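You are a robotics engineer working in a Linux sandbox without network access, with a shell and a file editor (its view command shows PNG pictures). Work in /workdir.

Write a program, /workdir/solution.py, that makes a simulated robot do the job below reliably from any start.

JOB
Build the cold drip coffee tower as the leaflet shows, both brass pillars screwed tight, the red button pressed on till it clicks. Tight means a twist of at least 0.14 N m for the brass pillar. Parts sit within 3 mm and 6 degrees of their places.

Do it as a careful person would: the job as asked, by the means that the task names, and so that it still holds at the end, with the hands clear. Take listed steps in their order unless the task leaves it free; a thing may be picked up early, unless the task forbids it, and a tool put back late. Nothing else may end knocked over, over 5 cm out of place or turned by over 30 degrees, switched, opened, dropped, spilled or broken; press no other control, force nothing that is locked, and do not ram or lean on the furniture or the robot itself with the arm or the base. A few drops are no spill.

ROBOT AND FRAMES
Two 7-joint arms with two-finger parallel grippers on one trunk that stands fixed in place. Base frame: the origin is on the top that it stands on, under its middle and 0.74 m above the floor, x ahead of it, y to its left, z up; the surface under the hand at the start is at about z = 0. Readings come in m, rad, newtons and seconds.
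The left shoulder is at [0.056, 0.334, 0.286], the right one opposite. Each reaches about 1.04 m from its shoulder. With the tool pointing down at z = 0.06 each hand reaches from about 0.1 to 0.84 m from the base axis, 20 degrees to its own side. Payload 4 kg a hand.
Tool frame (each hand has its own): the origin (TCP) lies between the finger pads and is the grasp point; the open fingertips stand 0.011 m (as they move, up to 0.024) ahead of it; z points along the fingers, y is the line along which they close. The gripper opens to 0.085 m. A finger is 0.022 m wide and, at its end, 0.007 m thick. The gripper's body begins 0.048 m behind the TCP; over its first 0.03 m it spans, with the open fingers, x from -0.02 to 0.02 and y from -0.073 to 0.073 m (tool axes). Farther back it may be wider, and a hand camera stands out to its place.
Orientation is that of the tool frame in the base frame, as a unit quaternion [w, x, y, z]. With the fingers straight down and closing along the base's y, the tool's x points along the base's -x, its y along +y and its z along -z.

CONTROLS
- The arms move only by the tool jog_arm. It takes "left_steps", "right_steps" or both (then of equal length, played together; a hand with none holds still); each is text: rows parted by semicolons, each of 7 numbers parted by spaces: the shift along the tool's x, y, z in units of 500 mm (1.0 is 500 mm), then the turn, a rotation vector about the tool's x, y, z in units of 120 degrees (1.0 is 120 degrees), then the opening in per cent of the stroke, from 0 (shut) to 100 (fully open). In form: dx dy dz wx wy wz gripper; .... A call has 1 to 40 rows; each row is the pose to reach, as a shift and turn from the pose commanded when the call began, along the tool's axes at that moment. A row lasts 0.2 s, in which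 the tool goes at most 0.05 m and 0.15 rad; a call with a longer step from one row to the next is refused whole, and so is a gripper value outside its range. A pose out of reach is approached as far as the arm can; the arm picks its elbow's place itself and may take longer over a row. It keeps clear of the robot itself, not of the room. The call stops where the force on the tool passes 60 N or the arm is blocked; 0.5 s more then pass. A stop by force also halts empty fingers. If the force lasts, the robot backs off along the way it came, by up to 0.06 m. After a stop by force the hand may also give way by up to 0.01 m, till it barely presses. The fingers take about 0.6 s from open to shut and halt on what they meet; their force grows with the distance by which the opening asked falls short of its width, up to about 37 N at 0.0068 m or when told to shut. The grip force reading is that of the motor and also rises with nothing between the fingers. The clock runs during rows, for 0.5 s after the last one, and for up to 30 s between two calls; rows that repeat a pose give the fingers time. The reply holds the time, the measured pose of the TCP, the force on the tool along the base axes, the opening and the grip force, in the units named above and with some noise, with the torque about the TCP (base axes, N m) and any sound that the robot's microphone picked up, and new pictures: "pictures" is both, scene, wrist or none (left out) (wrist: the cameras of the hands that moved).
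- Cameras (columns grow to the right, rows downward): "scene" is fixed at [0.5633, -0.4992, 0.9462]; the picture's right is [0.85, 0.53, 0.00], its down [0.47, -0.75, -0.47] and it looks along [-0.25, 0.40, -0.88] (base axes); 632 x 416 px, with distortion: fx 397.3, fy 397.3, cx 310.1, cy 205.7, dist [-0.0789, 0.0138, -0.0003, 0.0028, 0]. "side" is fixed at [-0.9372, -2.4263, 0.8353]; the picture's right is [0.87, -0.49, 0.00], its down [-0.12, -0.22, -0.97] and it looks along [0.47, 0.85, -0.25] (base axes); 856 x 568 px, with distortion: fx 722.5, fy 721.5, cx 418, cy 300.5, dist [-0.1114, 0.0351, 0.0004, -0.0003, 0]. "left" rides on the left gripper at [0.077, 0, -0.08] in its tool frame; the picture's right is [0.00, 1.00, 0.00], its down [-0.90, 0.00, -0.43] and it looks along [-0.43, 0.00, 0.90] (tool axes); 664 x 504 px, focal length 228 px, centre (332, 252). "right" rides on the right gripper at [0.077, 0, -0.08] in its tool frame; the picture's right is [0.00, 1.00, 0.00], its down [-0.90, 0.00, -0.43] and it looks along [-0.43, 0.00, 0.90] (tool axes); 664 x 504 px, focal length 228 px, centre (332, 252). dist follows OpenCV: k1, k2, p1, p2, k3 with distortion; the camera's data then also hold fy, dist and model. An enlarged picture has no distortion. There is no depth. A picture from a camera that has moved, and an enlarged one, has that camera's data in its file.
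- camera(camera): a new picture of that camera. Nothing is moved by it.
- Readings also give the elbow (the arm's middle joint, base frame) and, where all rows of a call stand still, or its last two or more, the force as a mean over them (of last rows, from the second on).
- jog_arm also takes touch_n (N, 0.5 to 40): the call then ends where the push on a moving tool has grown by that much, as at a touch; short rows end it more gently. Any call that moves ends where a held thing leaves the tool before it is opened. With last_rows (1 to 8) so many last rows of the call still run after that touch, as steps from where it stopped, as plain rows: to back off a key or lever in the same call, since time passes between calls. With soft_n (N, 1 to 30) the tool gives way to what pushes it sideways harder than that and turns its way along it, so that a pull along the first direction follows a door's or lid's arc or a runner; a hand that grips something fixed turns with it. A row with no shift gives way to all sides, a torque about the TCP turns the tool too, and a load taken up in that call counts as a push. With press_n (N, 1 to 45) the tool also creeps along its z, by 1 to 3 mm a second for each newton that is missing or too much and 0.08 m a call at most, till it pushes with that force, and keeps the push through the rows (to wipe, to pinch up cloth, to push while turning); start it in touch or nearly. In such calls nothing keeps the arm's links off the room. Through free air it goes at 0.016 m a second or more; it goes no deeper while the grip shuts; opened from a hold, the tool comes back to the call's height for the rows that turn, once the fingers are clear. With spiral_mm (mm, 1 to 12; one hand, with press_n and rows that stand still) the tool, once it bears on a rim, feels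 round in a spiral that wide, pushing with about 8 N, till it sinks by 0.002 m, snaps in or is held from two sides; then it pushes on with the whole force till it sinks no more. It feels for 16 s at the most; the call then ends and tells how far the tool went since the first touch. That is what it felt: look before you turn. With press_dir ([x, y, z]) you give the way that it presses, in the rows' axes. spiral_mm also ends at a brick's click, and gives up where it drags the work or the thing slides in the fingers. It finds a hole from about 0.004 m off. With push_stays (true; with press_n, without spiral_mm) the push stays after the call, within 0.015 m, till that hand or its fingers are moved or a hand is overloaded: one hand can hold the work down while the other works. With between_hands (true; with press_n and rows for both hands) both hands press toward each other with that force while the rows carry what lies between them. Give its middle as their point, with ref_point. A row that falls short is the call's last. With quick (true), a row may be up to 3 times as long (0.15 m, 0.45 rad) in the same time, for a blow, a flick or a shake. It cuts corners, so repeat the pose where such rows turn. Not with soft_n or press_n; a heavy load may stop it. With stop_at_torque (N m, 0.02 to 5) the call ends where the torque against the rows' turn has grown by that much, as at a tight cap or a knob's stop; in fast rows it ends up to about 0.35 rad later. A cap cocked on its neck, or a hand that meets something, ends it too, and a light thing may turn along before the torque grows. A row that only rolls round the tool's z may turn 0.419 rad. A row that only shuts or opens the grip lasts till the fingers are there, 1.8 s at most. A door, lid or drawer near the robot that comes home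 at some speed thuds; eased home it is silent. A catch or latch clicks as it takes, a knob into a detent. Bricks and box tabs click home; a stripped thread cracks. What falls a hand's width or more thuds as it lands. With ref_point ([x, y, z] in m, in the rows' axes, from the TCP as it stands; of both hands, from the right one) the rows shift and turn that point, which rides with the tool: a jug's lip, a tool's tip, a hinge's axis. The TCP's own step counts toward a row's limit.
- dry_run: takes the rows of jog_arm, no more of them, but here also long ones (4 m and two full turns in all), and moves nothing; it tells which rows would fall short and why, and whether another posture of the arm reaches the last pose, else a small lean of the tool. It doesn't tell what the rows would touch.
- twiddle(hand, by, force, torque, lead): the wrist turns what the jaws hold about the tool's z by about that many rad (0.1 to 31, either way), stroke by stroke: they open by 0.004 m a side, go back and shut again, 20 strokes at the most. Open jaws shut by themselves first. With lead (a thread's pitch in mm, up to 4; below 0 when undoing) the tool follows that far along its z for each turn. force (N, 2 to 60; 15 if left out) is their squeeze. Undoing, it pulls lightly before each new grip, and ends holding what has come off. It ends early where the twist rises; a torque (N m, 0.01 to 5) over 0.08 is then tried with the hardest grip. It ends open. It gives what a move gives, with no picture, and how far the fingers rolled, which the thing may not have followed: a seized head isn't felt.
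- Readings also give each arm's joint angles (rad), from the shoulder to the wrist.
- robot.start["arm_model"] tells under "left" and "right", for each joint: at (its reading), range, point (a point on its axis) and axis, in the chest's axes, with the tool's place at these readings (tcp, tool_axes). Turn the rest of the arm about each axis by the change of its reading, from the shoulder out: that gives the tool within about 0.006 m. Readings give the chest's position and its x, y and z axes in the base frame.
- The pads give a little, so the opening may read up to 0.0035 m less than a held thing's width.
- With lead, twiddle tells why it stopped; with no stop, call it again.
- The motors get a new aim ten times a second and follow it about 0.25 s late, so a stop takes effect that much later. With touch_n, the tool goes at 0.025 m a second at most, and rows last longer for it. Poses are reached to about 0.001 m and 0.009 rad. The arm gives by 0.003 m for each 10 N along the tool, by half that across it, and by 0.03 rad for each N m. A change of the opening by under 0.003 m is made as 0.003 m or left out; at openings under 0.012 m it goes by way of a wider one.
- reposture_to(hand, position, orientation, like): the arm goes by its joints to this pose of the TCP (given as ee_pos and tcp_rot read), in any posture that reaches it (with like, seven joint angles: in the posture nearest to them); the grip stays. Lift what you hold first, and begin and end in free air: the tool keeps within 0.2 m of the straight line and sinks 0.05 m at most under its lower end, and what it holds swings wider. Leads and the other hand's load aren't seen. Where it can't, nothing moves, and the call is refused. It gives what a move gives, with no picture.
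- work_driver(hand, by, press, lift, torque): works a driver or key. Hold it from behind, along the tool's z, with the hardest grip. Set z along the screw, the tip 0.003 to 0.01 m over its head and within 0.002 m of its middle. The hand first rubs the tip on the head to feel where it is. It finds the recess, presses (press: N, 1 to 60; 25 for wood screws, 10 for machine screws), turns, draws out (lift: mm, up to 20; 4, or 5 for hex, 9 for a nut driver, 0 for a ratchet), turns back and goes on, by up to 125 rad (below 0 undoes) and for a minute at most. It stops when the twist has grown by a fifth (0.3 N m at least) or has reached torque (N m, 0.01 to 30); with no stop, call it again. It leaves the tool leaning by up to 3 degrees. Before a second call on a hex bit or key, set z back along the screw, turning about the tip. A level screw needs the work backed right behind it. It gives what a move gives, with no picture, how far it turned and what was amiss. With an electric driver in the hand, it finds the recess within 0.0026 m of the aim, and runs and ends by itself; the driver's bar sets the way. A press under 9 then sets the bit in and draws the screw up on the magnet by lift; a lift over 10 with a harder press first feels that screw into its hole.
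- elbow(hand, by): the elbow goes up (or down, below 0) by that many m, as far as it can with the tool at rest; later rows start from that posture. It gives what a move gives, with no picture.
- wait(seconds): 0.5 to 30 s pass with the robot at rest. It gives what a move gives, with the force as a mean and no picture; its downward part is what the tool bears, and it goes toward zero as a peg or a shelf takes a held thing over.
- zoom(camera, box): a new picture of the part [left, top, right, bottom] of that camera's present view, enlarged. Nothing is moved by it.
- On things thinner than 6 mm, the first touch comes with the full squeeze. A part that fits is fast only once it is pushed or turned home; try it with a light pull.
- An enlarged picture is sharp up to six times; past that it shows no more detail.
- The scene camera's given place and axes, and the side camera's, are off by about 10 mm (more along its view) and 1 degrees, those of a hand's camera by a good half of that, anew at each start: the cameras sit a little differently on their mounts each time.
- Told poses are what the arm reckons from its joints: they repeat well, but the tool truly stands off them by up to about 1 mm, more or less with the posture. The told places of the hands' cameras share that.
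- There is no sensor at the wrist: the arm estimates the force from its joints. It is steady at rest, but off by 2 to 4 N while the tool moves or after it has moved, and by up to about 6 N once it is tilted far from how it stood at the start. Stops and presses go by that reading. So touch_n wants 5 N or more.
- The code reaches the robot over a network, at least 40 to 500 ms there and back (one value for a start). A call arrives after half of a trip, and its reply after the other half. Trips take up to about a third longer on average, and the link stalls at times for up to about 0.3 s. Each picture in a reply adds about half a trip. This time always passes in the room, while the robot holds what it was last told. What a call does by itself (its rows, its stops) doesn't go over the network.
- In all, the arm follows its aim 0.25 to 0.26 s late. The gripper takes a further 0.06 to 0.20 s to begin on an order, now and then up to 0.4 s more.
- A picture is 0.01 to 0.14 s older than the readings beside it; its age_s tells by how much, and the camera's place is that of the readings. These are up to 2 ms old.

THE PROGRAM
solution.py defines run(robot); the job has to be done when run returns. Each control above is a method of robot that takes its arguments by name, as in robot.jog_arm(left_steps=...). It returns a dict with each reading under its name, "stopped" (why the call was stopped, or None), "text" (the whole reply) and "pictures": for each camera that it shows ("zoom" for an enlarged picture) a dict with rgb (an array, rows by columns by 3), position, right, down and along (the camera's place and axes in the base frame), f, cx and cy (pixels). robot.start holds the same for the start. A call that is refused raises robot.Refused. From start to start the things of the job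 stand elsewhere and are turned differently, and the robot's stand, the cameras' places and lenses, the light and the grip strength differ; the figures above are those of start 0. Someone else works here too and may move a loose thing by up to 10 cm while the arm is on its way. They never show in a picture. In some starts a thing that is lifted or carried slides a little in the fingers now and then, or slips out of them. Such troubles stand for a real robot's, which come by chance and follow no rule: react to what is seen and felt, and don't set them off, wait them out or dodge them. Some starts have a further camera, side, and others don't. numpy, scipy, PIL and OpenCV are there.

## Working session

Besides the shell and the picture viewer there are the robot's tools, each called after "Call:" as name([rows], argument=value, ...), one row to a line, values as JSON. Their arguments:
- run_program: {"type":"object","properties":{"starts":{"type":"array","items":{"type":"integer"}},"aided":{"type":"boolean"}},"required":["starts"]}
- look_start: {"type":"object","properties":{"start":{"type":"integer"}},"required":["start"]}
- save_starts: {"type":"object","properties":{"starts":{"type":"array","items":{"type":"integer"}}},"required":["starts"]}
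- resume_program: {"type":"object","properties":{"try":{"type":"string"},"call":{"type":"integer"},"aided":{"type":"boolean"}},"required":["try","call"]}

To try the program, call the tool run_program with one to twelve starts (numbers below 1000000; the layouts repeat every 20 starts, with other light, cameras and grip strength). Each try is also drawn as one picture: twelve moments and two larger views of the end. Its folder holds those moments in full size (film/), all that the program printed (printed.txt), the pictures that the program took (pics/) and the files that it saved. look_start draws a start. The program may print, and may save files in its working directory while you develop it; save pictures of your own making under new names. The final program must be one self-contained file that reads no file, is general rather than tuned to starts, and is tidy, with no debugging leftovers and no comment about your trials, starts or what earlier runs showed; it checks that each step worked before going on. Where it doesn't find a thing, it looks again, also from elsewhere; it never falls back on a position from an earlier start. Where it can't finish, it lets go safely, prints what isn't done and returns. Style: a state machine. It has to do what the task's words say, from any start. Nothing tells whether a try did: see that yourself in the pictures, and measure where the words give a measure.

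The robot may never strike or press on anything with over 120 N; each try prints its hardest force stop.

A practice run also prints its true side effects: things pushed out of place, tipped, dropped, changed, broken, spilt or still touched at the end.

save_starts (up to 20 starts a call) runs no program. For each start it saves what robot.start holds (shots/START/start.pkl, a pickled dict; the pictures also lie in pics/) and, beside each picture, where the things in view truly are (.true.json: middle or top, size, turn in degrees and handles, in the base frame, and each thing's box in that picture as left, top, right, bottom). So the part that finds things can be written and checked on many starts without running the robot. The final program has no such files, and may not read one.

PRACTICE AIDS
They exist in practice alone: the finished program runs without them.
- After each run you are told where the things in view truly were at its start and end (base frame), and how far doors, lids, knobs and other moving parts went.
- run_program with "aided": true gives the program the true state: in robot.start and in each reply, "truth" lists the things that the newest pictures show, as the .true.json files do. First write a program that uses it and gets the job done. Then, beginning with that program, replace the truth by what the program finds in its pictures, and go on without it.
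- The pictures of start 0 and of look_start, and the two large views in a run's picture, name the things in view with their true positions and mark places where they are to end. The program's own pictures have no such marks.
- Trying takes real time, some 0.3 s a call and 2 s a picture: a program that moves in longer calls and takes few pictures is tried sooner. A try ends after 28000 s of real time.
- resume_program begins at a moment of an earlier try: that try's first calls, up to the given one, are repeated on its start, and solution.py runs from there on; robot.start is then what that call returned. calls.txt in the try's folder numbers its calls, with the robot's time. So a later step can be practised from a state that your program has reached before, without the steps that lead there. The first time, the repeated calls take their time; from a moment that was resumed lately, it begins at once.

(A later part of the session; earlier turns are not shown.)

```bash
cd /workdir && cat src/m_job*
```

```text
# ------------------------------------------------------------ state machine

TRIES_A_STEP = 14
TIGHT = 0.2


class State(enum.Enum):
    (CALIBRATE, SURVEY, CHOOSE, SEARCH, APPROACH, LOCATE, PICK, CARRY, SET_DOWN, ALIGN, INSERT, SCREW, CLICK, RELEASE,
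     VERIFY, RECOVER, FINISH, DONE) = range(18)


FASTENING = {"pillar": State.SCREW, "button": State.CLICK}


class Builder:
    """Builds the tower. Each state is the method of its name, which returns the next state."""

    def __init__(self, robot):
        self.robot, self.scene = robot, Scene()
        self.arms = right, left = Arm(robot, "right"), Arm(robot, "left")
        right.other, left.other = left, right
        self.lookout = Lookout(self.arms, self.scene)
        self.arm, self.step, self.tries, self.fastened, self.misses = right, None, 0, False, []
        self.part = self.plan = self.seat = self.placing = self.gate = None

    def run(self):
        """Goes from state to state. Each going back counts as a try of the step in hand."""
        state = State.CALIBRATE
        while state is not State.DONE:
            try:
                following = getattr(self, state.name.lower())()
            except (Trouble, ValueError, self.robot.Refused) as trouble:
                print(f"{self.step.name if self.step else 'start'}, {state.name.lower()}: {trouble}")
                if state in (State.APPROACH, State.PICK) and self.plan and not self.arm.load:
                    self.misses.append((self.arm, self.plan))
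                following = State.DONE if state is State.FINISH else State.RECOVER if self.step else state
            self.tries += following.value <= state.value
            state = State.FINISH if self.tries > TRIES_A_STEP and following is not State.DONE else following

    # ........................................................ getting the part

    def calibrate(self):
        """Learns the hands' cameras and lifts the hands clear of all."""
        for arm in self.arms:
            arm.calibrate_camera()
            arm.go(arm.aim.lifted(max(0, 0.34 - arm.aim.p[2])))
        return State.SURVEY

    def survey(self):
        """Looks over the whole table, and once more from elsewhere if something doesn't show."""
        missing = self.lookout.survey()
        if "base" in missing:
            self.tries += 4
            raise Trouble("the base is not to be seen")
        return State.SURVEY if set(missing) - {"leaflet", "ring"} and not self.tries else State.CHOOSE

    def choose(self):
        """Takes up the leaflet's next step."""
        scene = self.scene
        step = next((step for step in STEPS if step.name not in scene.tower), None)
        if step is None:
            return State.FINISH
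        if step is not self.step:
            self.step, self.tries, self.fastened, self.misses = step, 0, False, []
        self.seat = scene.seated(step, scene.spots(step))
        if scene.lost_at is not None or not scene.parts(step.kind):
            return State.SEARCH
        self.part = min(scene.parts(step.kind), key=lambda part: norm(part.middle - self.seat.p))
        return State.APPROACH

    def search(self):
        """Looks for the part, whose place is not known."""
        thing = self.lookout.find_anew(self.step.kind)
        if not thing:
            self.tries += 3
            raise Trouble("it is nowhere to be seen")
        self.scene.add(thing)
        self.part = self.scene.loose[-1]
        return State.APPROACH

    def approach(self):
        """Chooses the arm and the grip, best one that can also put the part in place, and brings the hand over it."""
        self.plan = None
        for arm in self.arms:
            self.scene.room(arm).raise_elbow()
        ways = [(abs(lean) - 0.7 * direct + 0.55 * (self.seat.p - self.part.middle) @ arm.outward
                 + sum(0.2 + 0.3 * (plan.lean == lean) for tried, plan in self.misses if tried is arm), (arm, lean, direct))
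                for arm in self.arms for lean in LEANS for direct in (True, False)]
        for arm, lean, direct in best_first(ways, len(ways)):
            if self.can_take(arm, lean, direct) and self.reach_over(arm, lean):
                return State.LOCATE
        self.tries += 3
        raise Trouble("neither hand can get at it")

    def locate(self):
        """Looks from close by where the part and its neighbours are now."""
        return State.APPROACH if self.lookout.recheck(self.arm, self.part) else State.PICK

    def pick(self):
        """Closes the fingers on the part and lifts it, unless it only waits to be fastened."""
        arm, part, grip = self.arm, self.part, GRIPS[self.part.kind]
        arm.go(drawn_back(part.pose * self.plan.hold, part.top + 0.012))
        if not self.lookout.measure_part(arm, part):
            return State.APPROACH
        grasp = part.pose * self.plan.hold
        grasp = grasp.lifted(max(0, MM - self.scene.room(arm).headroom(grasp, grip.width * MM)))
        arm.settle(drawn_back(grasp, part.top + 0.008))
        if arm.jog(arm.line(arm.aim, grasp, 0.005), touch_n=12):
            if norm(arm.pose.p - grasp.p) > 0.004:
                raise Trouble("the fingers met something on their way")
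            arm.go(arm.aim.lifted(0.002))
        arm.grip((grip.width - grip.squeeze) * MM)
        if not -4.5 < arm.opening / MM - grip.width < 2 or not arm.holding:
            raise Trouble(f"the fingers closed to {arm.opening / MM:.0f} mm, not on it")
        held = arm.pose.inverse() * part.pose
        self.part = self.scene.take(part)
        arm.load, arm.slid = self.part.at(held.moved(-EY * held.apply(UP * grip.tips * MM)[1])), 0.0
        if part.kind in FASTENING and norm(part.pose.p - self.seat.p) < 0.01 and part.pose.tilt < 0.15:
            arm.lower(arm.aim.p[2] - 0.003)
            return FASTENING[part.kind]
        arm.go(arm.aim.lifted(FIRST_LIFT), step=0.015)
        return State.CARRY

    # ..................................................... putting it in place

    def carry(self):
        """Brings the part over the tower, a little aside so that the camera sees where it is to go."""
        arm, lookout = self.arm, self.lookout
        lookout.measure_load(arm)
        self.seat = self.scene.seated(self.step, self.scene.spots(self.step))
        rows = self.way_to_tower() or lookout.park(arm.other, arm.pose.p) and self.way_to_tower()
        if not rows:
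            return State.SET_DOWN
        arm.travel(rows)
        lookout.watch(arm.other, np.mean(self.scene.spots(self.step), axis=0))
        return State.ALIGN

    def set_down(self):
        """Stands the part on a free place of the table, or else puts it back, to take it anew."""
        arm, room = self.arm, self.scene.room(self.arm)
        places = [upright(place) for place in free_places(self.scene, arm, arm.held) if self.part.kind != "rod"]
        for place in (*places, self.part.pose):
            hands = placings(room, arm.load, place)
            found = room.route([(hand.lifted(0.02 + arm.slack), arm.opening, [hand]) for hand in hands])
            if found:
                place = hands[found[0]] * arm.load.pose
                arm.travel(found[1])
                self.lookout.measure_load(arm)
                hand = place * arm.load.pose.inverse()
                arm.settle(hand.lifted(arm.aim.p[2] - hand.p[2]))
                arm.lower(hand.p[2] - 0.003)
                self.scene.add(self.part.at(place))
                self.let_go(TRAVEL_HEIGHT)
                return State.CHOOSE
        raise Trouble("the hand finds no way to put it down")

    def align(self):
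        """Measures the mates, brings the part just over them and measures how it sits in the fingers."""
        arm, step, lookout = self.arm, self.step, self.lookout
        lookout.measure_load(arm)
        if lookout.track_tower(arm):
            return State.CARRY
        self.seat = self.scene.seated(step, [lookout.measure_mate(arm, mate) for mate in step.mates])
        self.gate = self.seat.lifted(step.guided * MM)
        if step.gate:
            self.gate = Pose(lookout.measure_mate(arm, step.gate) - UP * LID_BORE, self.seat.R)
        hover = self.hand_for(self.gate).lifted(0.008)
        arm.settle(hover.lifted(max(0, arm.aim.p[2] - hover.p[2])), ROW_SHIFT)
        if arm.lower(hover.p[2], 0.005):
            arm.go(arm.aim.lifted(0.008))
        lookout.measure_load(arm, from_side=True)
        return State.INSERT

    def insert(self):
        """Lowers the part into its place until it bears, and feels for the way in where it bears too soon."""
        arm, step = self.arm, self.step
        arm.settle(self.hand_for(self.gate).lifted(0.003), touch_n=12)
        arm.heard = ""
        if step.gate:
            self.feed(self.gate.lifted(-0.008), 0)
            arm.settle(self.hand_for(self.seat).lifted((step.guided + 3) * MM), 0.003)
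        end = self.seat.lifted(step.short * MM)
        lacking = self.lowest_tips() - finger_tips(self.hand_for(end), arm.opening)
        if lacking < 0:
            self.feed(end, min(0.004 + max(0, arm.slid), -lacking))
        elif arm.lower(self.hand_for(end).p[2] + lacking):
            raise Trouble("it met the chamber's rim")
        return FASTENING.get(step.kind, State.RELEASE)

    def screw(self):
        """Turns the pillar down its stud until it is tight. A leaning hand can't, and takes it anew."""
        arm = self.arm
        arm.load = None
        for _ in range(5 if angle_between(arm.pose.axis, -UP) < 0.12 else 0):
            stop = arm.command(self.robot.twiddle, hand=arm.side, by=31, force=20, torque=TIGHT, lead=1.5)
            arm.asked, self.fastened = arm.opening, "torque asked" in (stop or "")
            if self.fastened or arm.pose.p[2] < (self.seat * self.plan.hold).p[2] - 0.006:
                break
        return State.RELEASE

    def click(self):
        """Presses the button onto the rod until it has snapped on."""
        for push in (12, 22, 32):
            if "snap" not in self.arm.heard:
                self.arm.lower(self.arm.aim.p[2] - 0.006 - 0.0003 * push, touch=push)
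        self.fastened |= "snap" in self.arm.heard
        return State.RELEASE

    def release(self):
        """Opens the fingers and draws the hand up and away."""
        self.let_go(max(self.scene.top, self.part.at(self.seat).top) + 0.02)
        return State.VERIFY

    def verify(self):
        """Sees whether the part sits where it should; in doubt, again from another side."""
        arm, part = self.arm, self.part.at(self.seat)
        arm.grip(FULL_OPENING)
        for widely in (False, True):
            if widely:
                self.lookout.hover(arm, part.middle, (60, -60, 120, -120, 0))
            seen, sure = self.lookout.inspect(arm, part, widely)
            if sure > 0.15 and sits(seen, part, self.scene.platform) and self.fastened == (part.kind in FASTENING):
                self.scene.tower[self.step.name] = part.at(settled(seen, part))
                return State.CHOOSE
        if sure > 0.2:
            self.scene.loose.append(seen)
        else:
            self.scene.lost_at = part.middle
        raise Trouble("it isn't firmly in its place yet")

    # ....................................................... mishaps, the end

    def recover(self):
        """Draws the hand back, with the part if it still has it. A part that won't go in is taken anew."""
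        arm = self.arm
        if arm.load and arm.holding:
            arm.go(arm.aim.lifted(np.clip(self.scene.top + 0.04 - arm.held.bottom, 0, 0.05)), step=0.01)
            return State.SET_DOWN if self.tries % 3 == 2 and arm.load.kind != "rod" else State.CARRY
        if arm.load and norm((arm.held.pose.p - self.seat.p)[:2]) < 0.015:
            return State.RELEASE
        if arm.load:
            self.scene.lost_at, arm.load = arm.held.middle, None
        arm.grip(max(arm.opening, GRIPS[self.step.kind].width * MM + LET_GO))
        arm.go(drawn_back(arm.aim, TRAVEL_HEIGHT))
        return State.CHOOSE

    def finish(self):
        """Tells what is left undone, puts down what a hand still holds and clears the hands."""
        left = [step.name for step in STEPS if step.name not in self.scene.tower]
        print("Not done: " + ", ".join(left) if left else "The tower is built.")
        if self.arm.load:
            try:
                self.set_down()
            except Trouble:
                self.arm.lower(0.025, 0.005)
                self.let_go(TRAVEL_HEIGHT)
        for arm in self.arms:
            self.lookout.park(arm)
        return State.DONE

    # ................................................................ helpers

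    def can_take(self, arm, lean, direct):
        """Whether the hand, leaning so, could take the part and then put it in its place, or else on the table."""
        room = self.scene.room(arm, self.part, alone=True)
        plans = grips(room, self.part, lean, self.misses)
        if not plans:
            return False
        load = Thing(self.step.kind, plans[0].hold.inverse())
        places = [self.seat] if direct else map(upright, free_places(self.scene, arm, self.part)[:2])
        return (any(placings(room, load, place, direct * self.lowest_tips()) for place in places)
                and self.way_to_part(arm, plans, alone=True))

    def reach_over(self, arm, lean):
        """Brings the hand over the part, if a way is free once the other hand watches the tower or is parked."""
        scene, lookout = self.scene, self.lookout
        for make_way, spot in ((lookout.watch, np.mean(scene.spots(self.step), axis=0)), (lookout.park, self.part.middle)):
            make_way(arm.other, spot)
            plans = grips(scene.room(arm, self.part), self.part, lean, self.misses)
            found = self.way_to_part(arm, plans)
            if found:
                self.arm, self.plan = arm, plans[found[0]]
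                arm.travel(found[1], self.plan.opening)
                return True
        return False

    def way_to_part(self, arm, plans, alone=False):
        goals = [(lookout_over(self.part, plan.hold), plan.opening, [grasp, grasp.lifted(FIRST_LIFT)])
                 for plan in plans for grasp in [self.part.pose * plan.hold]]
        return self.scene.room(arm, alone=alone).route(goals)

    def way_to_tower(self):
        """Chooses how the hand is to stand at the part's place. Returns the rows that lead near it, if any do."""
        arm, room, goals = self.arm, self.scene.room(self.arm), []
        for hand in placings(room, arm.load, self.seat, self.lowest_tips()):
            over = hand.lifted(self.scene.top + 0.01 + arm.slack - min(self.seat.p[2], hand_corners(hand, 0)[:, 2].min()))
            ahead, beside = unit(np.cross(over.R[:, 1], UP)), over.R[:, 1]
            plain = self.part.shape.round and over.R[2, 0] < 0.85
            asides = [0.06 * ahead] if plain else [0.03 * ahead + side * beside for side in (0.06, -0.06)]
            goals += [(over.moved(aside), arm.opening, [over, hand]) for aside in asides
                      if room.gap(over.moved(aside), arm.opening, arm.load) > 0.008]
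        found = room.route(goals)
        if found:
            self.placing = goals[found[0]][2][-1] * arm.load.pose
        return found and found[1]

    def hand_for(self, place):
        """The pose of the hand that has its load at a place, turned about its axis as was planned."""
        spin = wrap(self.placing.yaw - place.yaw)
        if not self.part.shape.round:
            spin = np.pi * round(spin / np.pi)
        return place.turned(UP * spin) * self.arm.load.pose.inverse()

    def lowest_tips(self):
        """How low the finger tips may go: they don't fit into the chamber with the filter."""
        return self.scene.tower["chamber"].top + 1.5 * MM if self.step.kind == "filter" else 0.0

    def feed(self, place, beyond):
        """Lowers the load to a place, or up to so much farther until it bears. Where it bears too soon, and not
        because it has slid in the fingers, the hand feels for the way in."""
        def early():
            return arm.pose.p[2] - self.hand_for(place).p[2] - 0.2 * abs(arm.slid)

        arm = self.arm
        for _ in range(2):
            if not arm.lower(self.hand_for(place).p[2] - beyond) or early() < 1.5 * MM:
                return
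            self.lookout.measure_load(arm)
            if early() < 1.5 * MM:
                return
            arm.jog([arm.aim] * 3, press_n=10, spiral_mm=3, press_dir=[float(x) for x in -arm.aim.R[2]])
            if early() < 3.5 * MM:
                return
        raise Trouble(f"it stays {early() / MM:.0f} mm above its place")

    def let_go(self, height):
        """Opens the fingers a little and lifts the hand until all of it is above a height."""
        arm = self.arm
        arm.load = None
        arm.grip(GRIPS[self.step.kind].width * MM + LET_GO)
        arm.go(arm.aim.lifted(max(0, height - hand_corners(arm.aim, arm.opening)[:, 2].min())), step=0.02)


def sits(seen, meant, platform):
    """Whether a part is seen in the place that is meant for it, over its mate or on the tower's axis."""
    aside = min(norm((seen.middle - other.middle)[:2]) for other in (meant, platform))
    above = (seen.middle - meant.middle)[2]
    return (aside < (2.2 if seen.kind == "coaster" else 3) * MM and seen.pose.tilt < 0.09
            and -5 * MM < above < (5 if seen.kind == "rod" else 2.7) * MM)


def settled(seen, meant):
    """The pose to note for a part in its place: as it is seen where it has play, else as it is meant."""
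    if seen.kind in ("pillar", "finial"):
        return meant.pose
    return Pose([*seen.pose.p[:2], meant.pose.p[2]], seen.pose.R if seen.kind == "rod" else meant.pose.R)


def run(robot):
    Builder(robot).run()
```

```bash
cd /workdir && cat src/l_lookout.py
```

```text
# ------------------------------------------------------------------- looking

SURVEY_POSES = {"right": ((0.40, -0.08, -20), (0.47, -0.33, -45), (0.27, -0.42, -110), (0.20, -0.13, -70)),
                "left": ((0.38, 0.14, 15), (0.47, 0.33, 45), (0.19, 0.18, 70))}
SURVEY_CHANGES = (0, 0, 0), (0.05, 0.06, 35), (-0.03, -0.05, -30)
PARKING = (0.45, 0.36), (0.36, 0.42), (0.45, 0.22), (0.17, 0.62)
MOVED_AT_MOST = 0.13


def camera_at(place, yaw, lean):
    """The pose of the tool that has its camera at a place."""
    axes = tool_axes(yaw, lean)
    return Pose(place - axes @ HAND_CAMERA.p, axes)


class Lookout:
    """Takes the pictures, and keeps the scene true to them."""

    def __init__(self, arms, scene):
        self.arms, self.scene = arms, scene
        self.changes = itertools.cycle(SURVEY_CHANGES)

    # ................................................... placing the cameras

    def bring(self, arm, goal, gap=TRAVEL_GAP):
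        """Brings an empty hand to a pose, if there is a free way."""
        room = self.scene.room(arm)
        if norm(goal.p - arm.aim.p) > 0.04 or norm(goal.R - arm.aim.R).sum() > 0.3:
            found = room.gap(goal, FULL_OPENING) > gap and room.reaches(goal) and room.route([(goal, FULL_OPENING, ())])
            if not found:
                return False
            arm.travel(found[1], FULL_OPENING)
        room.raise_elbow()
        return True

    def park(self, arm, spot=None):
        """Puts an idle hand high up on its own side, if need be as far as can be from a spot."""
        places = [x * EX + y * arm.outward + 0.42 * UP for x, y in PARKING]
        if spot is not None:
            places.sort(key=lambda place: -norm((np.linspace(arm.chain.shoulder, place, 6)[2:] - spot)[:, :2]).min())
        return any(self.bring(arm, camera_at(place, arm.outward[1] * yaw, 0)) for place in places for yaw in (0.8, -0.8))

    def watch(self, arm, spot):
        """Puts an idle hand aside, where its camera sees a spot of the tower."""
        posts = self.scene.tower["base"].pose.yaw
        bearings = arm.outward[1] * np.radians([90, 75, 105, 60])
        return any(self.bring(arm, camera_at(spot * [1, 1, 0] + 0.33 * heading(bearing) + UP * max(0.23, spot[2] + 0.1),
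                                             bearing + np.pi, np.radians(22)), 0.025)
                   for bearing in sorted(bearings, key=lambda bearing: abs(np.sin(bearing - posts)) < 0.35))

    def overview(self):
        """Views of the whole table from above, each time from other places."""
        views, change = [], np.array(next(self.changes))
        for arm in self.arms:
            if self.scene.things():
                self.park(arm.other)
            for x, y, yaw in SURVEY_POSES[arm.side] + change * [1, arm.outward[1], arm.outward[1]]:
                place = np.array([x, y, 0.4])
                if self.bring(arm, camera_at(place, np.radians(yaw), np.radians(-8)), 0):
                    views += [arm.look(), arm.look(place * [1, 1, 0], 0.2)]
        return views

    def look_closer(self, thing):
        """An enlarged view of a thing from above, by a free hand."""
        arms = sorted(self.arms, key=lambda arm: norm(arm.chain.shoulder - thing.middle))
        for arm in (arm for arm in arms if not arm.load):
            seen = (arm.pose * HAND_CAMERA).local(thing.middle)
            in_view = seen[2] < 0.3 and abs(seen[0]) < 0.6 * seen[2] and -0.9 * seen[2] < seen[1] < 0.1 * seen[2]
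            if in_view or self.hover(arm, thing.middle, (0, 45, -45, 90, -90, 135, -135, 180)):
                return [arm.look(thing.middle, thing.shape.size + 0.015)]
        return []

    def hover(self, arm, spot, turns):
        """Puts an empty hand's camera over a spot, after the first of the turns (degrees) that leaves it room."""
        yaw = Pose(R=arm.pose.R @ POINTING_DOWN).yaw
        return any(self.bring(arm, camera_at(spot + UP * height - 0.05 * heading(way), way, 0))
                   for height in (0.26, 0.34) for way in yaw + np.radians(turns))

    # ............................................................ loose parts

    def survey(self):
        """Finds what stands on the table and isn't known yet. Returns the kinds that are still missing."""
        scene, views, missing = self.scene, self.overview(), list(SEARCH_ORDER)
        if not scene.things():
            scene.low, scene.high = table_bounds(views)
        for thing in scene.things():
            missing.remove(thing.kind)
        for kind in tuple(missing):
            thing = self.seek(kind, views, scene.low, scene.high, scene.things())
            if thing:
                scene.add(thing)
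                missing.remove(kind)
        return missing

    def seek(self, kind, views, low, high, others, **how):
        """Finds a thing between two corners of the table; where the views leave doubt, it looks closer."""
        for _ in range(3):
            thing, sure = Search(kind, views, others, **how).best(low, high)
            if sure >= (0.6 if how.get("fallen") else SURE):
                return thing
            if sure < 0.15 or kind in ("leaflet", "mat"):
                return None
            closer = self.look_closer(thing)
            thing, sure = Search(kind, closer, others, **how).near(thing) if closer else (thing, sure)
            if sure >= 0.32:
                return thing
            others = [*others, thing]
        return None

    def recheck(self, arm, part):
        """Looks whether a part and its neighbours are in their places. Tells whether one of them has moved."""
        scene, whole, changed = self.scene, arm.look(), False
        seen, sure = self.refind(part, [arm.look(part.middle, part.shape.size + 0.015)])
        missing = [part] if sure < LIKELY else []
        if not missing:
            changed = norm(seen.middle - part.middle) > 0.008 or angle_between(seen.pose.axis, part.pose.axis) > 0.1
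            scene.relocate(part, seen.pose)
        missing += [thing for thing in (*scene.loose, scene.platform) if thing is not part
                    and norm(thing.middle - part.middle) < 0.22 and is_gone(thing, whole, scene.things(thing))]
        for thing in missing:
            if thing is scene.platform:
                changed |= self.track_tower(arm)
                continue
            seen = self.seek(thing.kind, [whole], *scene.around(thing.middle, MOVED_AT_MOST), scene.things(thing),
                             fallen=thing is part)
            if seen:
                changed |= thing is part or norm(seen.middle - thing.middle) > 0.008
                scene.relocate(thing, seen.pose)
            elif thing is part:
                scene.loose.remove(part)
                scene.lost_at = part.middle
                raise Trouble("it is no longer where it was")
        return changed

    def refit(self, part, views):
        """A loose part, fitted at its known place, and its evidence."""
        others = self.scene.things(part)
        leeway = leeway_of([0.002, 0.002, 0.0007], 0.02 * (part.pose.tilt > 0.01), 0.02 * (not part.shape.round))
        seen = fit(part, views, leeway, others)
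        return seen, evidence(seen, views, others)

    def refind(self, part, views):
        """The same, at that place or near it; unless it shows plainly, it may also have fallen over."""
        found, level = self.refit(part, views), self.scene.off_support(part) and part.bottom
        for fallen in (False, True):
            if not fallen or found[1] < PLAIN:
                found = likeliest([found, Search(part.kind, views, self.scene.things(part), fallen, level).near(part)])
        return found

    def measure_part(self, arm, part):
        """Measures a loose part from just before the fingers. Tells whether it is there."""
        seen, sure = self.refit(part, [arm.look(part.middle, part.shape.size + 0.005)])
        if sure >= LIKELY:
            part.pose = seen.pose
        return sure >= LIKELY

    def find_anew(self, kind):
        """Looks for a lost part: round the place where it was lost, on the tower's boards, then all over the table."""
        scene, place = self.scene, self.scene.lost_at
        scene.lost_at = None
        if place is not None:
            below = Thing("deck", upright(place * [1, 1, 0]))
            self.look_closer(below)
            views = [arm.look(*zoom) for arm in self.arms for zoom in ((), (below.middle, 0.12))]
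            areas = [(*scene.around(place, 0.16), None)]
            areas += [(*scene.around(board.middle, 0.08), board.pose.p[2] + 2 * board.shape.bodies[0].half[2])
                      for board in scene.boards if norm((board.middle - place)[:2]) < 0.15]
            for low, high, level in areas:
                thing = self.seek(kind, views, low, high, scene.things(), fallen=True, level=level)
                if thing:
                    return thing
        views = self.overview()
        if kind == "rod" and not any(thing.kind == "socket" for thing in scene.fixed):
            kind = "stand"
        return self.seek(kind, views, scene.low, scene.high, scene.things(), fallen=True)

    # .............................................................. the tower

    def track_tower(self, arm):
        """Brings the tower's known place up to date. Tells whether it has moved much."""
        scene, platform = self.scene, self.scene.platform
        others = scene.things(platform)
        views = [arm.look(platform.middle, 0.1)]
        seen = fit(platform, views, leeway_of([0.003, 0.003, 0.001], 0, 0.04), others)
        if evidence(seen, views, others) > 0.15:
            scene.move_tower(platform, seen.pose)
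            return False
        search = Search(platform.kind, [each.look() for each in self.arms], [*scene.fixed, *scene.loose],
                        level=platform.pose.p[2])
        seen, sure = search.best(*scene.around(platform.middle, MOVED_AT_MOST))
        if sure < LIKELY:
            raise Trouble("the tower is not to be seen")
        scene.move_tower(platform, seen.pose.turned(UP * np.pi * (seen.pose.R[:, 0] @ platform.pose.R[:, 0] < 0)))
        return True

    def measure_mate(self, arm, mate):
        """Where the mate's spot is, from close by."""
        thing = self.scene.tower[mate.step]
        point, radius = mate.focus
        views, spread = [arm.look(thing.pose.apply(point), radius + 0.005)], 0.003 if thing.kind == "rod" else 0.001
        seen = fit(thing, views, leeway_of([spread, spread, 0.0007]), self.scene.things(thing), mate.focus)
        return seen.pose.apply(point)

    def side_view(self, arm, thing):
        """The other hand's view of a thing over the tower, shifted to agree with this hand's measure of the tower."""
        platform = self.scene.platform
        view = arm.other.look((thing.middle + platform.middle) / 2, norm(thing.middle - platform.middle) / 2 + 0.06)
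        seen = fit(platform, [view.masked(thing)], leeway_of(0.002), self.scene.things(platform))
        return view.shifted(platform.pose.p - seen.pose.p)

    def measure_load(self, arm, from_side=False):
        """Sees whether the part has slid in the fingers; with the other hand's view, also just how it sits there."""
        held = arm.held
        views = [arm.look(held.middle - 0.008 * UP, held.shape.size + 0.016, load=False)]
        views += [self.side_view(arm, held)] if from_side else []
        seen = fit_load(held, views, self.scene.things(), arm.slid)
        arm.load, arm.slid = held.at(arm.pose.inverse() * seen.pose), arm.slid + (held.middle - seen.middle)[2]

    def inspect(self, arm, part, widely):
        """The part as both hands see it at its place on the tower, or widely round that, and how surely."""
        views, others = [arm.look(part.middle, part.shape.size + 0.012), self.side_view(arm, part)], self.scene.things()
        spin = 0.02 * (not part.shape.round)
        found = [fit(part, views, leeway_of([0.0015, 0.0015, 0.003], 0.04, spin), others)]
        found += [fit(part.at(part.pose.lifted(up)), views, leeway_of(0.004, 0.12, 3 * spin), others)
                  for up in (0.003, 0.01, 0.02) if widely]
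        return likeliest((seen, evidence(seen, views, others)) for seen in found)


def fit_load(held, views, others, slid):
    """A held part as the views show it, the holding hand's first. It is known to have slid so far already."""
    grip, closing = GRIPS[held.kind], unit(views[0].tool.R[:, 1] * [1, 1, 0])
    axes = np.column_stack([np.cross(closing, UP), closing, UP])
    lever = held.middle - held.pose.apply(UP * (slid + (grip.tips + 4) * MM))
    guesses = [(0, 0.7, 2.2), (0, 2, 2.2)] if views[1:] else [(0, 0.4, 0.6)]
    if held.kind != "rod":
        guesses += [(slide - slid, 0.7, 2.2) for slide in np.arange(0.004, grip.span, 0.007)]
    elif slide := slide_of_cap(held, views[0], closing, np.arange(-0.003, grip.span, 0.0002) - slid):
        guesses = [(slide, 0.7, 2.2)]
    found = []
    for slide, aside, down in guesses:
        leeway = leeway_of(np.array([aside, 0.4, down]) * MM, [0.006, 0.06 if slide or slid > 0.003 else 0.02],
                           0.005 * (not held.shape.round), axes, lever)
        seen = fit(held.at(held.pose.lifted(-slide)), views, leeway, others)
        found.append((seen if slide or views[1:] else held, evidence(seen, views, others) - 0.06 * bool(found)))
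    return likeliest(found)[0]


def slide_of_cap(rod, view, closing, slides):
    """Which of the slides, if any, the rod has made: only the little disc on its top tells that."""
    angles = 2 * np.pi * spread(24, 1)
    rim = rod.pose.apply(swept(rod.shape.bodies[0].outline[-2], angles))
    normals = image_normals(view, rim, swept((1, 0), angles + np.pi / 2) @ rod.pose.R.T)[1]
    plain = np.max([edge_response(view.edge_tensor(1), view.project(rim + aside - UP * slides[:, None, None]), normals)
                    .mean(axis=1) for aside in np.linspace(-closing, closing, 13) * 1.2 * MM], axis=0)
    return slides[np.argmax(plain)] * (plain.max() > max(0.3, 0.07 + plain[np.abs(slides) < 0.004].max(initial=0)))


def is_gone(thing, view, others):
    """Whether the view shows the thing's place plainly, without the thing."""
    skin = thing.pose.apply(thing.shape.skin(thing.pose.local(view.camera.p)))
    if len(skin) == 0 or in_sight(view, skin, others).mean() < 0.8:
        return False
    return evidence(fit(thing, [view], leeway_of([0.002, 0.002, 0.001]), others), [view], others) < 0.15
```

```bash
cd /workdir && cat src/j_scene.py src/k_plans.py src/i_steps.py
```

```text
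# ----------------------------------------------------------------- the table

PLAIN, SURE, LIKELY = 0.5, 0.4, 0.25
SEARCH_ORDER = ("leaflet mat mat base deck deck coaster tank collar chamber spreader seat pillar pillar filter "
                "finial finial button lid stand carafe ring").split()


class Scene:
    """What is known of the table: the things that stay, the loose parts and the tower as far as it is built."""

    def __init__(self):
        self.fixed, self.loose, self.tower, self.lost_at = [], [], {}, None
        self.low, self.high = np.array([-0.06, -0.6]), np.array([0.66, 0.62])

    def things(self, *without):
        return [thing for thing in (*self.fixed, *self.loose, *self.tower.values()) if thing not in without]

    def room(self, arm, *without, alone=False):
        """The room that an arm has; alone, the other arm is thought away."""
        return Room(arm, self.things(*without), self.high + 0.01, alone)

    def off_support(self, thing):
        """Whether a thing rests on something other than what its kind usually has under it."""
        return abs(support_height(self.fixed, thing.middle[None], thing.kind)[0] - thing.bottom) > 3.5 * MM

    def rest(self, thing):
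        """Puts a thing that was measured a little off the table, a mat or its bars onto them."""
        if thing.pose.tilt < 0.04:
            thing.pose = upright(thing.pose.p, thing.pose.yaw)
        for kind in (thing.kind, "any"):
            off = support_height(self.fixed, thing.middle[None], kind)[0] - thing.bottom
            if abs(off) < 3.5 * MM and thing.kind in GRIPS:
                thing.pose = thing.pose.lifted(off)

    def add(self, thing):
        self.rest(thing)
        for socket in [other for other in self.fixed if other.kind == "socket"]:
            if thing.kind == "rod" and thing.pose.tilt < 0.3 and norm(thing.pose.p - socket.pose.p) < 0.025:
                self.fixed.remove(socket)
                thing = Thing("stand", socket.pose)
        if thing.kind == "base":
            self.tower["base"] = thing
        else:
            (self.loose if thing.kind in GRIPS else self.fixed).append(thing)

    def parts(self, kind):
        """The loose parts of a kind; the stand is the rod in its socket."""
        return [thing for thing in self.loose if kind == ("rod" if thing.kind == "stand" else thing.kind)]

    def take(self, thing):
        """Takes a part off the table and returns it."""
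        self.loose.remove(thing)
        if thing.kind != "stand":
            return thing
        self.fixed.append(Thing("socket", thing.pose))
        return Thing("rod", thing.pose)

    def relocate(self, thing, pose):
        """Notes a loose thing's new pose, turned about its axis as little as its shape allows."""
        if thing.shape.round:
            pose = Pose(pose.p, shortest_turn(thing.pose.axis, pose.axis) @ thing.pose.R)
        else:
            pose = pose * upright((0, 0, 0), np.pi * (pose.R[:, 0] @ thing.pose.R[:, 0] < 0))
        thing.pose = pose
        self.rest(thing)

    def around(self, place, radius):
        """The corners of the piece of table round a place."""
        return np.maximum(place[:2] - radius, self.low), np.minimum(place[:2] + radius, self.high)

    @property
    def boards(self):
        return [thing for thing in self.tower.values() if not thing.shape.round]

    @property
    def platform(self):
        return self.boards[-1]

    @property
    def top(self):
        return max(thing.top for thing in self.tower.values())

    def move_tower(self, thing, pose):
        """Takes the whole tower along with one of its parts, which was seen at a new pose."""
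        change = pose * thing.pose.inverse()
        for part in self.tower.values():
            part.pose = change * part.pose

    def spots(self, step):
        """Where the step's mates are."""
        return [self.tower[mate.step].pose.apply(mate.focus[0]) for mate in step.mates]

    def seated(self, step, spots):
        """The pose in which the step's part ends."""
        yaw = np.arctan2(*(spots[-1] - spots[0])[1::-1])
        return upright(np.mean(spots, axis=0) - UP * step.depth * MM, yaw)


# --------------------------------------------------------- choosing the grips

LEANS = np.radians([0, -8, 8, -17, 17, -32, 32, 45, -55, -72, -90])
LET_GO = 0.012
FIRST_LIFT = 0.04


class Plan(NamedTuple):
    """How a part is to be taken: the hand's pose in the part's frame, its lean, and its opening on the way there."""
    hold: Pose
    lean: float
    opening: float


def hold_on(kind, spin, lean):
    """The tool's pose in the frame of a part that it grips, spun about the part's axis and leaning from it."""
    grip, axes = GRIPS[kind], tool_axes(spin, lean)
    past = np.interp(abs(lean), [0.8, np.pi / 2], [0, 6 * MM])
    tips = np.array([np.clip(lean / 0.5, -1, 1) * 7 * MM, 0, finger_reach(grip.width * MM) - past])
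    return Pose(UP * (grip.tips + 4.5 * abs(np.sin(lean))) * MM - axes @ tips, axes)


def bites(kind, hold):
    """Whether enough of the part lies between the pads."""
    grip = GRIPS[kind]
    line = hold.local(UP * np.arange(max(grip.tips, 0) + 0.5, grip.top)[:, None] * MM)
    between = np.abs(line / MM - (0, 0, finger_reach(grip.width * MM) / MM - 18.5)) < (11.5, 2, 18.5)
    return between.all(axis=1).sum() >= min(10, 0.55 * len(line))


def spins_of(part):
    """The turns about a part's axis that make no difference to it."""
    if not part.shape.round:
        return 0, np.pi
    return np.arctan2(part.pose.R[2, 1], part.pose.R[2, 0]) + np.radians(np.arange(0, 360, 10))


def drawn_back(pose, height):
    """The pose, drawn back along its fingers until their tips are at a height."""
    return pose.moved(backward(pose) * max(0, height + 0.025 - pose.p[2]))


def lookout_over(part, hold):
    """The pose from which the hand sees a part, and then goes straight to it."""
    return drawn_back(part.pose * hold, max(TRAVEL_HEIGHT, part.top + 0.03))


def turning(arm, goal):
    """What it costs the arm to turn its hand to a pose: the turn itself, and nearness to the wrist's limit."""
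    reach = goal.p - arm.chain.hand * goal.axis - arm.chain.shoulder
    yaw = Pose(R=shortest_turn(goal.axis, -UP) @ goal.R @ POINTING_DOWN).yaw
    wrist = wrap(yaw - np.arctan2(reach[1], reach[0]) - np.pi) * -arm.outward[1]
    return 0.4 * abs(wrist - arm.posture[6]) + 3 * max(0, abs(wrist) - 2.1)


def best_first(costed, count=24):
    return [each for _, each in sorted(costed, key=lambda pair: pair[0])[:count]]


def grips(room, part, lean, misses=()):
    """The ways to take the part that leave the hand room, the best first; those like an earlier miss come late."""
    def floor(pose):
        return hand_corners(pose, width)[:, 2].min() - MM

    arm, width, plans = room.arm, GRIPS[part.kind].width * MM, []
    for spin, along in itertools.product(spins_of(part), (0,) if part.shape.round else (0, -0.03, 0.03, -0.062, 0.062)):
        grasp = part.pose * hold_on(part.kind, spin, lean).moved(EX * along)
        lifts = max(0, MM - room.headroom(grasp, width)) + np.arange(7) * MM if grasp.axis[2] < -0.5 else ()
        lift = next((up for up in lifts if room.gap(grasp.lifted(up), width, floor=floor(grasp) + up) > 0.002), None)
        if lift is None:
            continue
        grasp = grasp.lifted(lift)
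        hold = part.pose.inverse() * grasp
        if not bites(part.kind, hold.moved(-EX * along)) or not room.reaches(grasp):
            continue
        missed = sum(tried is arm and abs(plan.hold.R[:, 1] @ hold.R[:, 1]) > 0.9
                     and abs((plan.hold.p - hold.p) @ hold.R[:, 0]) < 0.02 for tried, plan in misses)
        for slack in (0.024, 0.012):
            opening = min(width + slack, FULL_OPENING)
            way = [grasp, *arm.line(grasp, lookout_over(part, hold), 0.025)]
            gap = min(*(room.gap(grasp.lifted(up), width, floor=floor(grasp)) for up in (0, FIRST_LIFT / 2, FIRST_LIFT)),
                      *(room.gap(pose, opening, floor=floor(grasp)) for pose in way))
            if gap > 0.002 and room.headroom(grasp, opening) > 0:
                cost = turning(arm, grasp) + 150 * (0.024 - slack + abs(along)) + 300 * (lift - min(gap, 0.015))
                plans.append((cost + 5 * missed, Plan(hold, lean, opening)))
    return best_first(plans)


def placings(room, load, place, floor=0.0):
    """The poses of the hand, with a load at a place, that leave it room, the best first.

    The hand goes no lower than the floor.
    """
    arm, width, found = room.arm, GRIPS[load.kind].width * MM, []
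    for spin in spins_of(load.at(upright(place.p))):
        hand = place.turned(UP * spin) * load.pose.inverse()
        low = hand.lifted(max(0, floor - finger_tips(hand, width)))
        if room.headroom(low, width) < 0.5 * MM or not room.reaches(low):
            continue
        gap = min(room.gap(low.lifted(up), opening, floor=hand_corners(low, width)[:, 2].min() + 2 * MM)
                  for up in (0, 0.015, 0.03, 0.06) for opening in (width, width + LET_GO))
        if gap > 0.002:
            found.append((turning(arm, hand) - 400 * min(gap, 0.012), hand))
    return best_first(found)


def free_places(scene, arm, part):
    """Level places far from other things, within the arm's reach and best within both arms', to put a part on."""
    places = ground_grid((0.14, scene.low[1] + 0.1), scene.high - 0.08, 0.02).reshape(-1, 3)
    things = scene.things(part)
    solid = np.concatenate([thing.pose.apply(thing.shape.points)[:, :2] for thing in things if thing.kind != "mat"])
    room = cKDTree(solid).query(places[:, :2])[0] - part.shape.size
    for mat in (thing for thing in things if thing.kind == "mat"):
        room[np.abs(mat.shape.outside(mat.pose.local(places))) < part.shape.size + 0.01] = 0
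    handy = [np.abs(norm((places - each.chain.shoulder)[:, :2]) - 0.47) < 0.16 for each in (arm, arm.other)]
    places[:, 2] = support_height(things, places, "part")
    cost = norm(places - part.middle) - 8 * np.minimum(room, 0.08) - 0.5 * handy[1]
    usable = (room > 0.03) & handy[0]
    return best_first(zip(cost[usable], places[usable]), 8)


# ------------------------------------------------------------ leaflet's steps

class Grip(NamedTuple):
    """Where a part is taken, in mm: the heights between which the fingers hold it, and its width there.
    They are asked to close by the squeeze more."""
    tips: float
    top: float
    width: float
    squeeze: float = 8

    @property
    def span(self):
        """How far (m) the part can slide in the fingers before it leaves them."""
        return (self.top - self.tips + 3) * MM


GRIPS = {
    "coaster": Grip(3.5, 9, 58), "carafe": Grip(16, 36, 56), "collar": Grip(6, 14, 46, 5), "deck": Grip(-2, 8, 60),
    "pillar": Grip(30, 66, 18), "chamber": Grip(22, 52, 42), "filter": Grip(35, 43, 12), "spreader": Grip(6, 13, 46),
    "finial": Grip(3, 14, 18), "seat": Grip(28, 39, 19.6), "rod": Grip(40, 83, 5.2), "stand": Grip(40, 83, 5.2),
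    "tank": Grip(18, 46, 58), "lid": Grip(12, 20, 19.6), "button": Grip(4, 14, 16),
}


class Mate(NamedTuple):
    """The spot that takes a part: on what an earlier step built, where on that (mm) and how far round it to look."""
    step: str
    x: float
    z: float
    radius: float

    @property
    def focus(self):
        return np.array([self.x, 0, self.z]) * MM, self.radius * MM


class Step(NamedTuple):
    """A part and its mates. In mm: how far below them it ends, over how much of that way it is guided,
    and how far short of its place it stands after a light push. A gate is a mate that it passes on its way."""
    name: str
    kind: str
    mates: tuple
    depth: float
    guided: float
    short: float = 0
    gate: Mate = None


STUDS = Mate("base", -SPAN, 121, 24), Mate("base", SPAN, 121, 24)
PINS = Mate("first pillar", 0, 87, 24), Mate("second pillar", 0, 87, 24)
CHAMBER_RIM = Mate("chamber", 0, 52, 26)
ROD_TIP = Mate("rod", 0, 85, 14)
STEPS = (
    Step("coaster", "coaster", (Mate("base", 0, 20.3, 38),), 2.3, 2.3),
    Step("carafe", "carafe", (Mate("coaster", 0, 9, 32),), 2.8, 2.8),
    Step("collar", "collar", (Mate("carafe", 0, 56, 26),), 6.8, 6.8),
    Step("lower deck", "deck", STUDS, 21, 21),
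    Step("first pillar", "pillar", STUDS[:1], 13, 13, 4.5),
    Step("second pillar", "pillar", STUDS[1:], 13, 13, 4.5),
    Step("chamber", "chamber", (Mate("lower deck", 0, 8, 45),), 14, 14),
    Step("filter", "filter", (CHAMBER_RIM,), 48, 48),
    Step("spreader", "spreader", (CHAMBER_RIM,), 6, 6),
    Step("upper deck", "deck", PINS, 20.2, 20.2),
    Step("first finial", "finial", PINS[:1], 12.2, 12.2),
    Step("second finial", "finial", PINS[1:], 12.2, 12.2),
    Step("seat", "seat", (Mate("upper deck", 0, 8, 45),), 22.2, 22.2),
    Step("rod", "rod", (Mate("seat", 0, 40, 18),), 28.5, 28.5),
    Step("tank", "tank", (Mate("seat", 0, 40, 32),), 13.8, 13.8),
    Step("lid", "lid", (Mate("tank", 0, 46, 33),), 7, 7, gate=ROD_TIP),
    Step("button", "button", (ROD_TIP,), 9, 9, 4.5),
)
LID_BORE = 6 * MM
```

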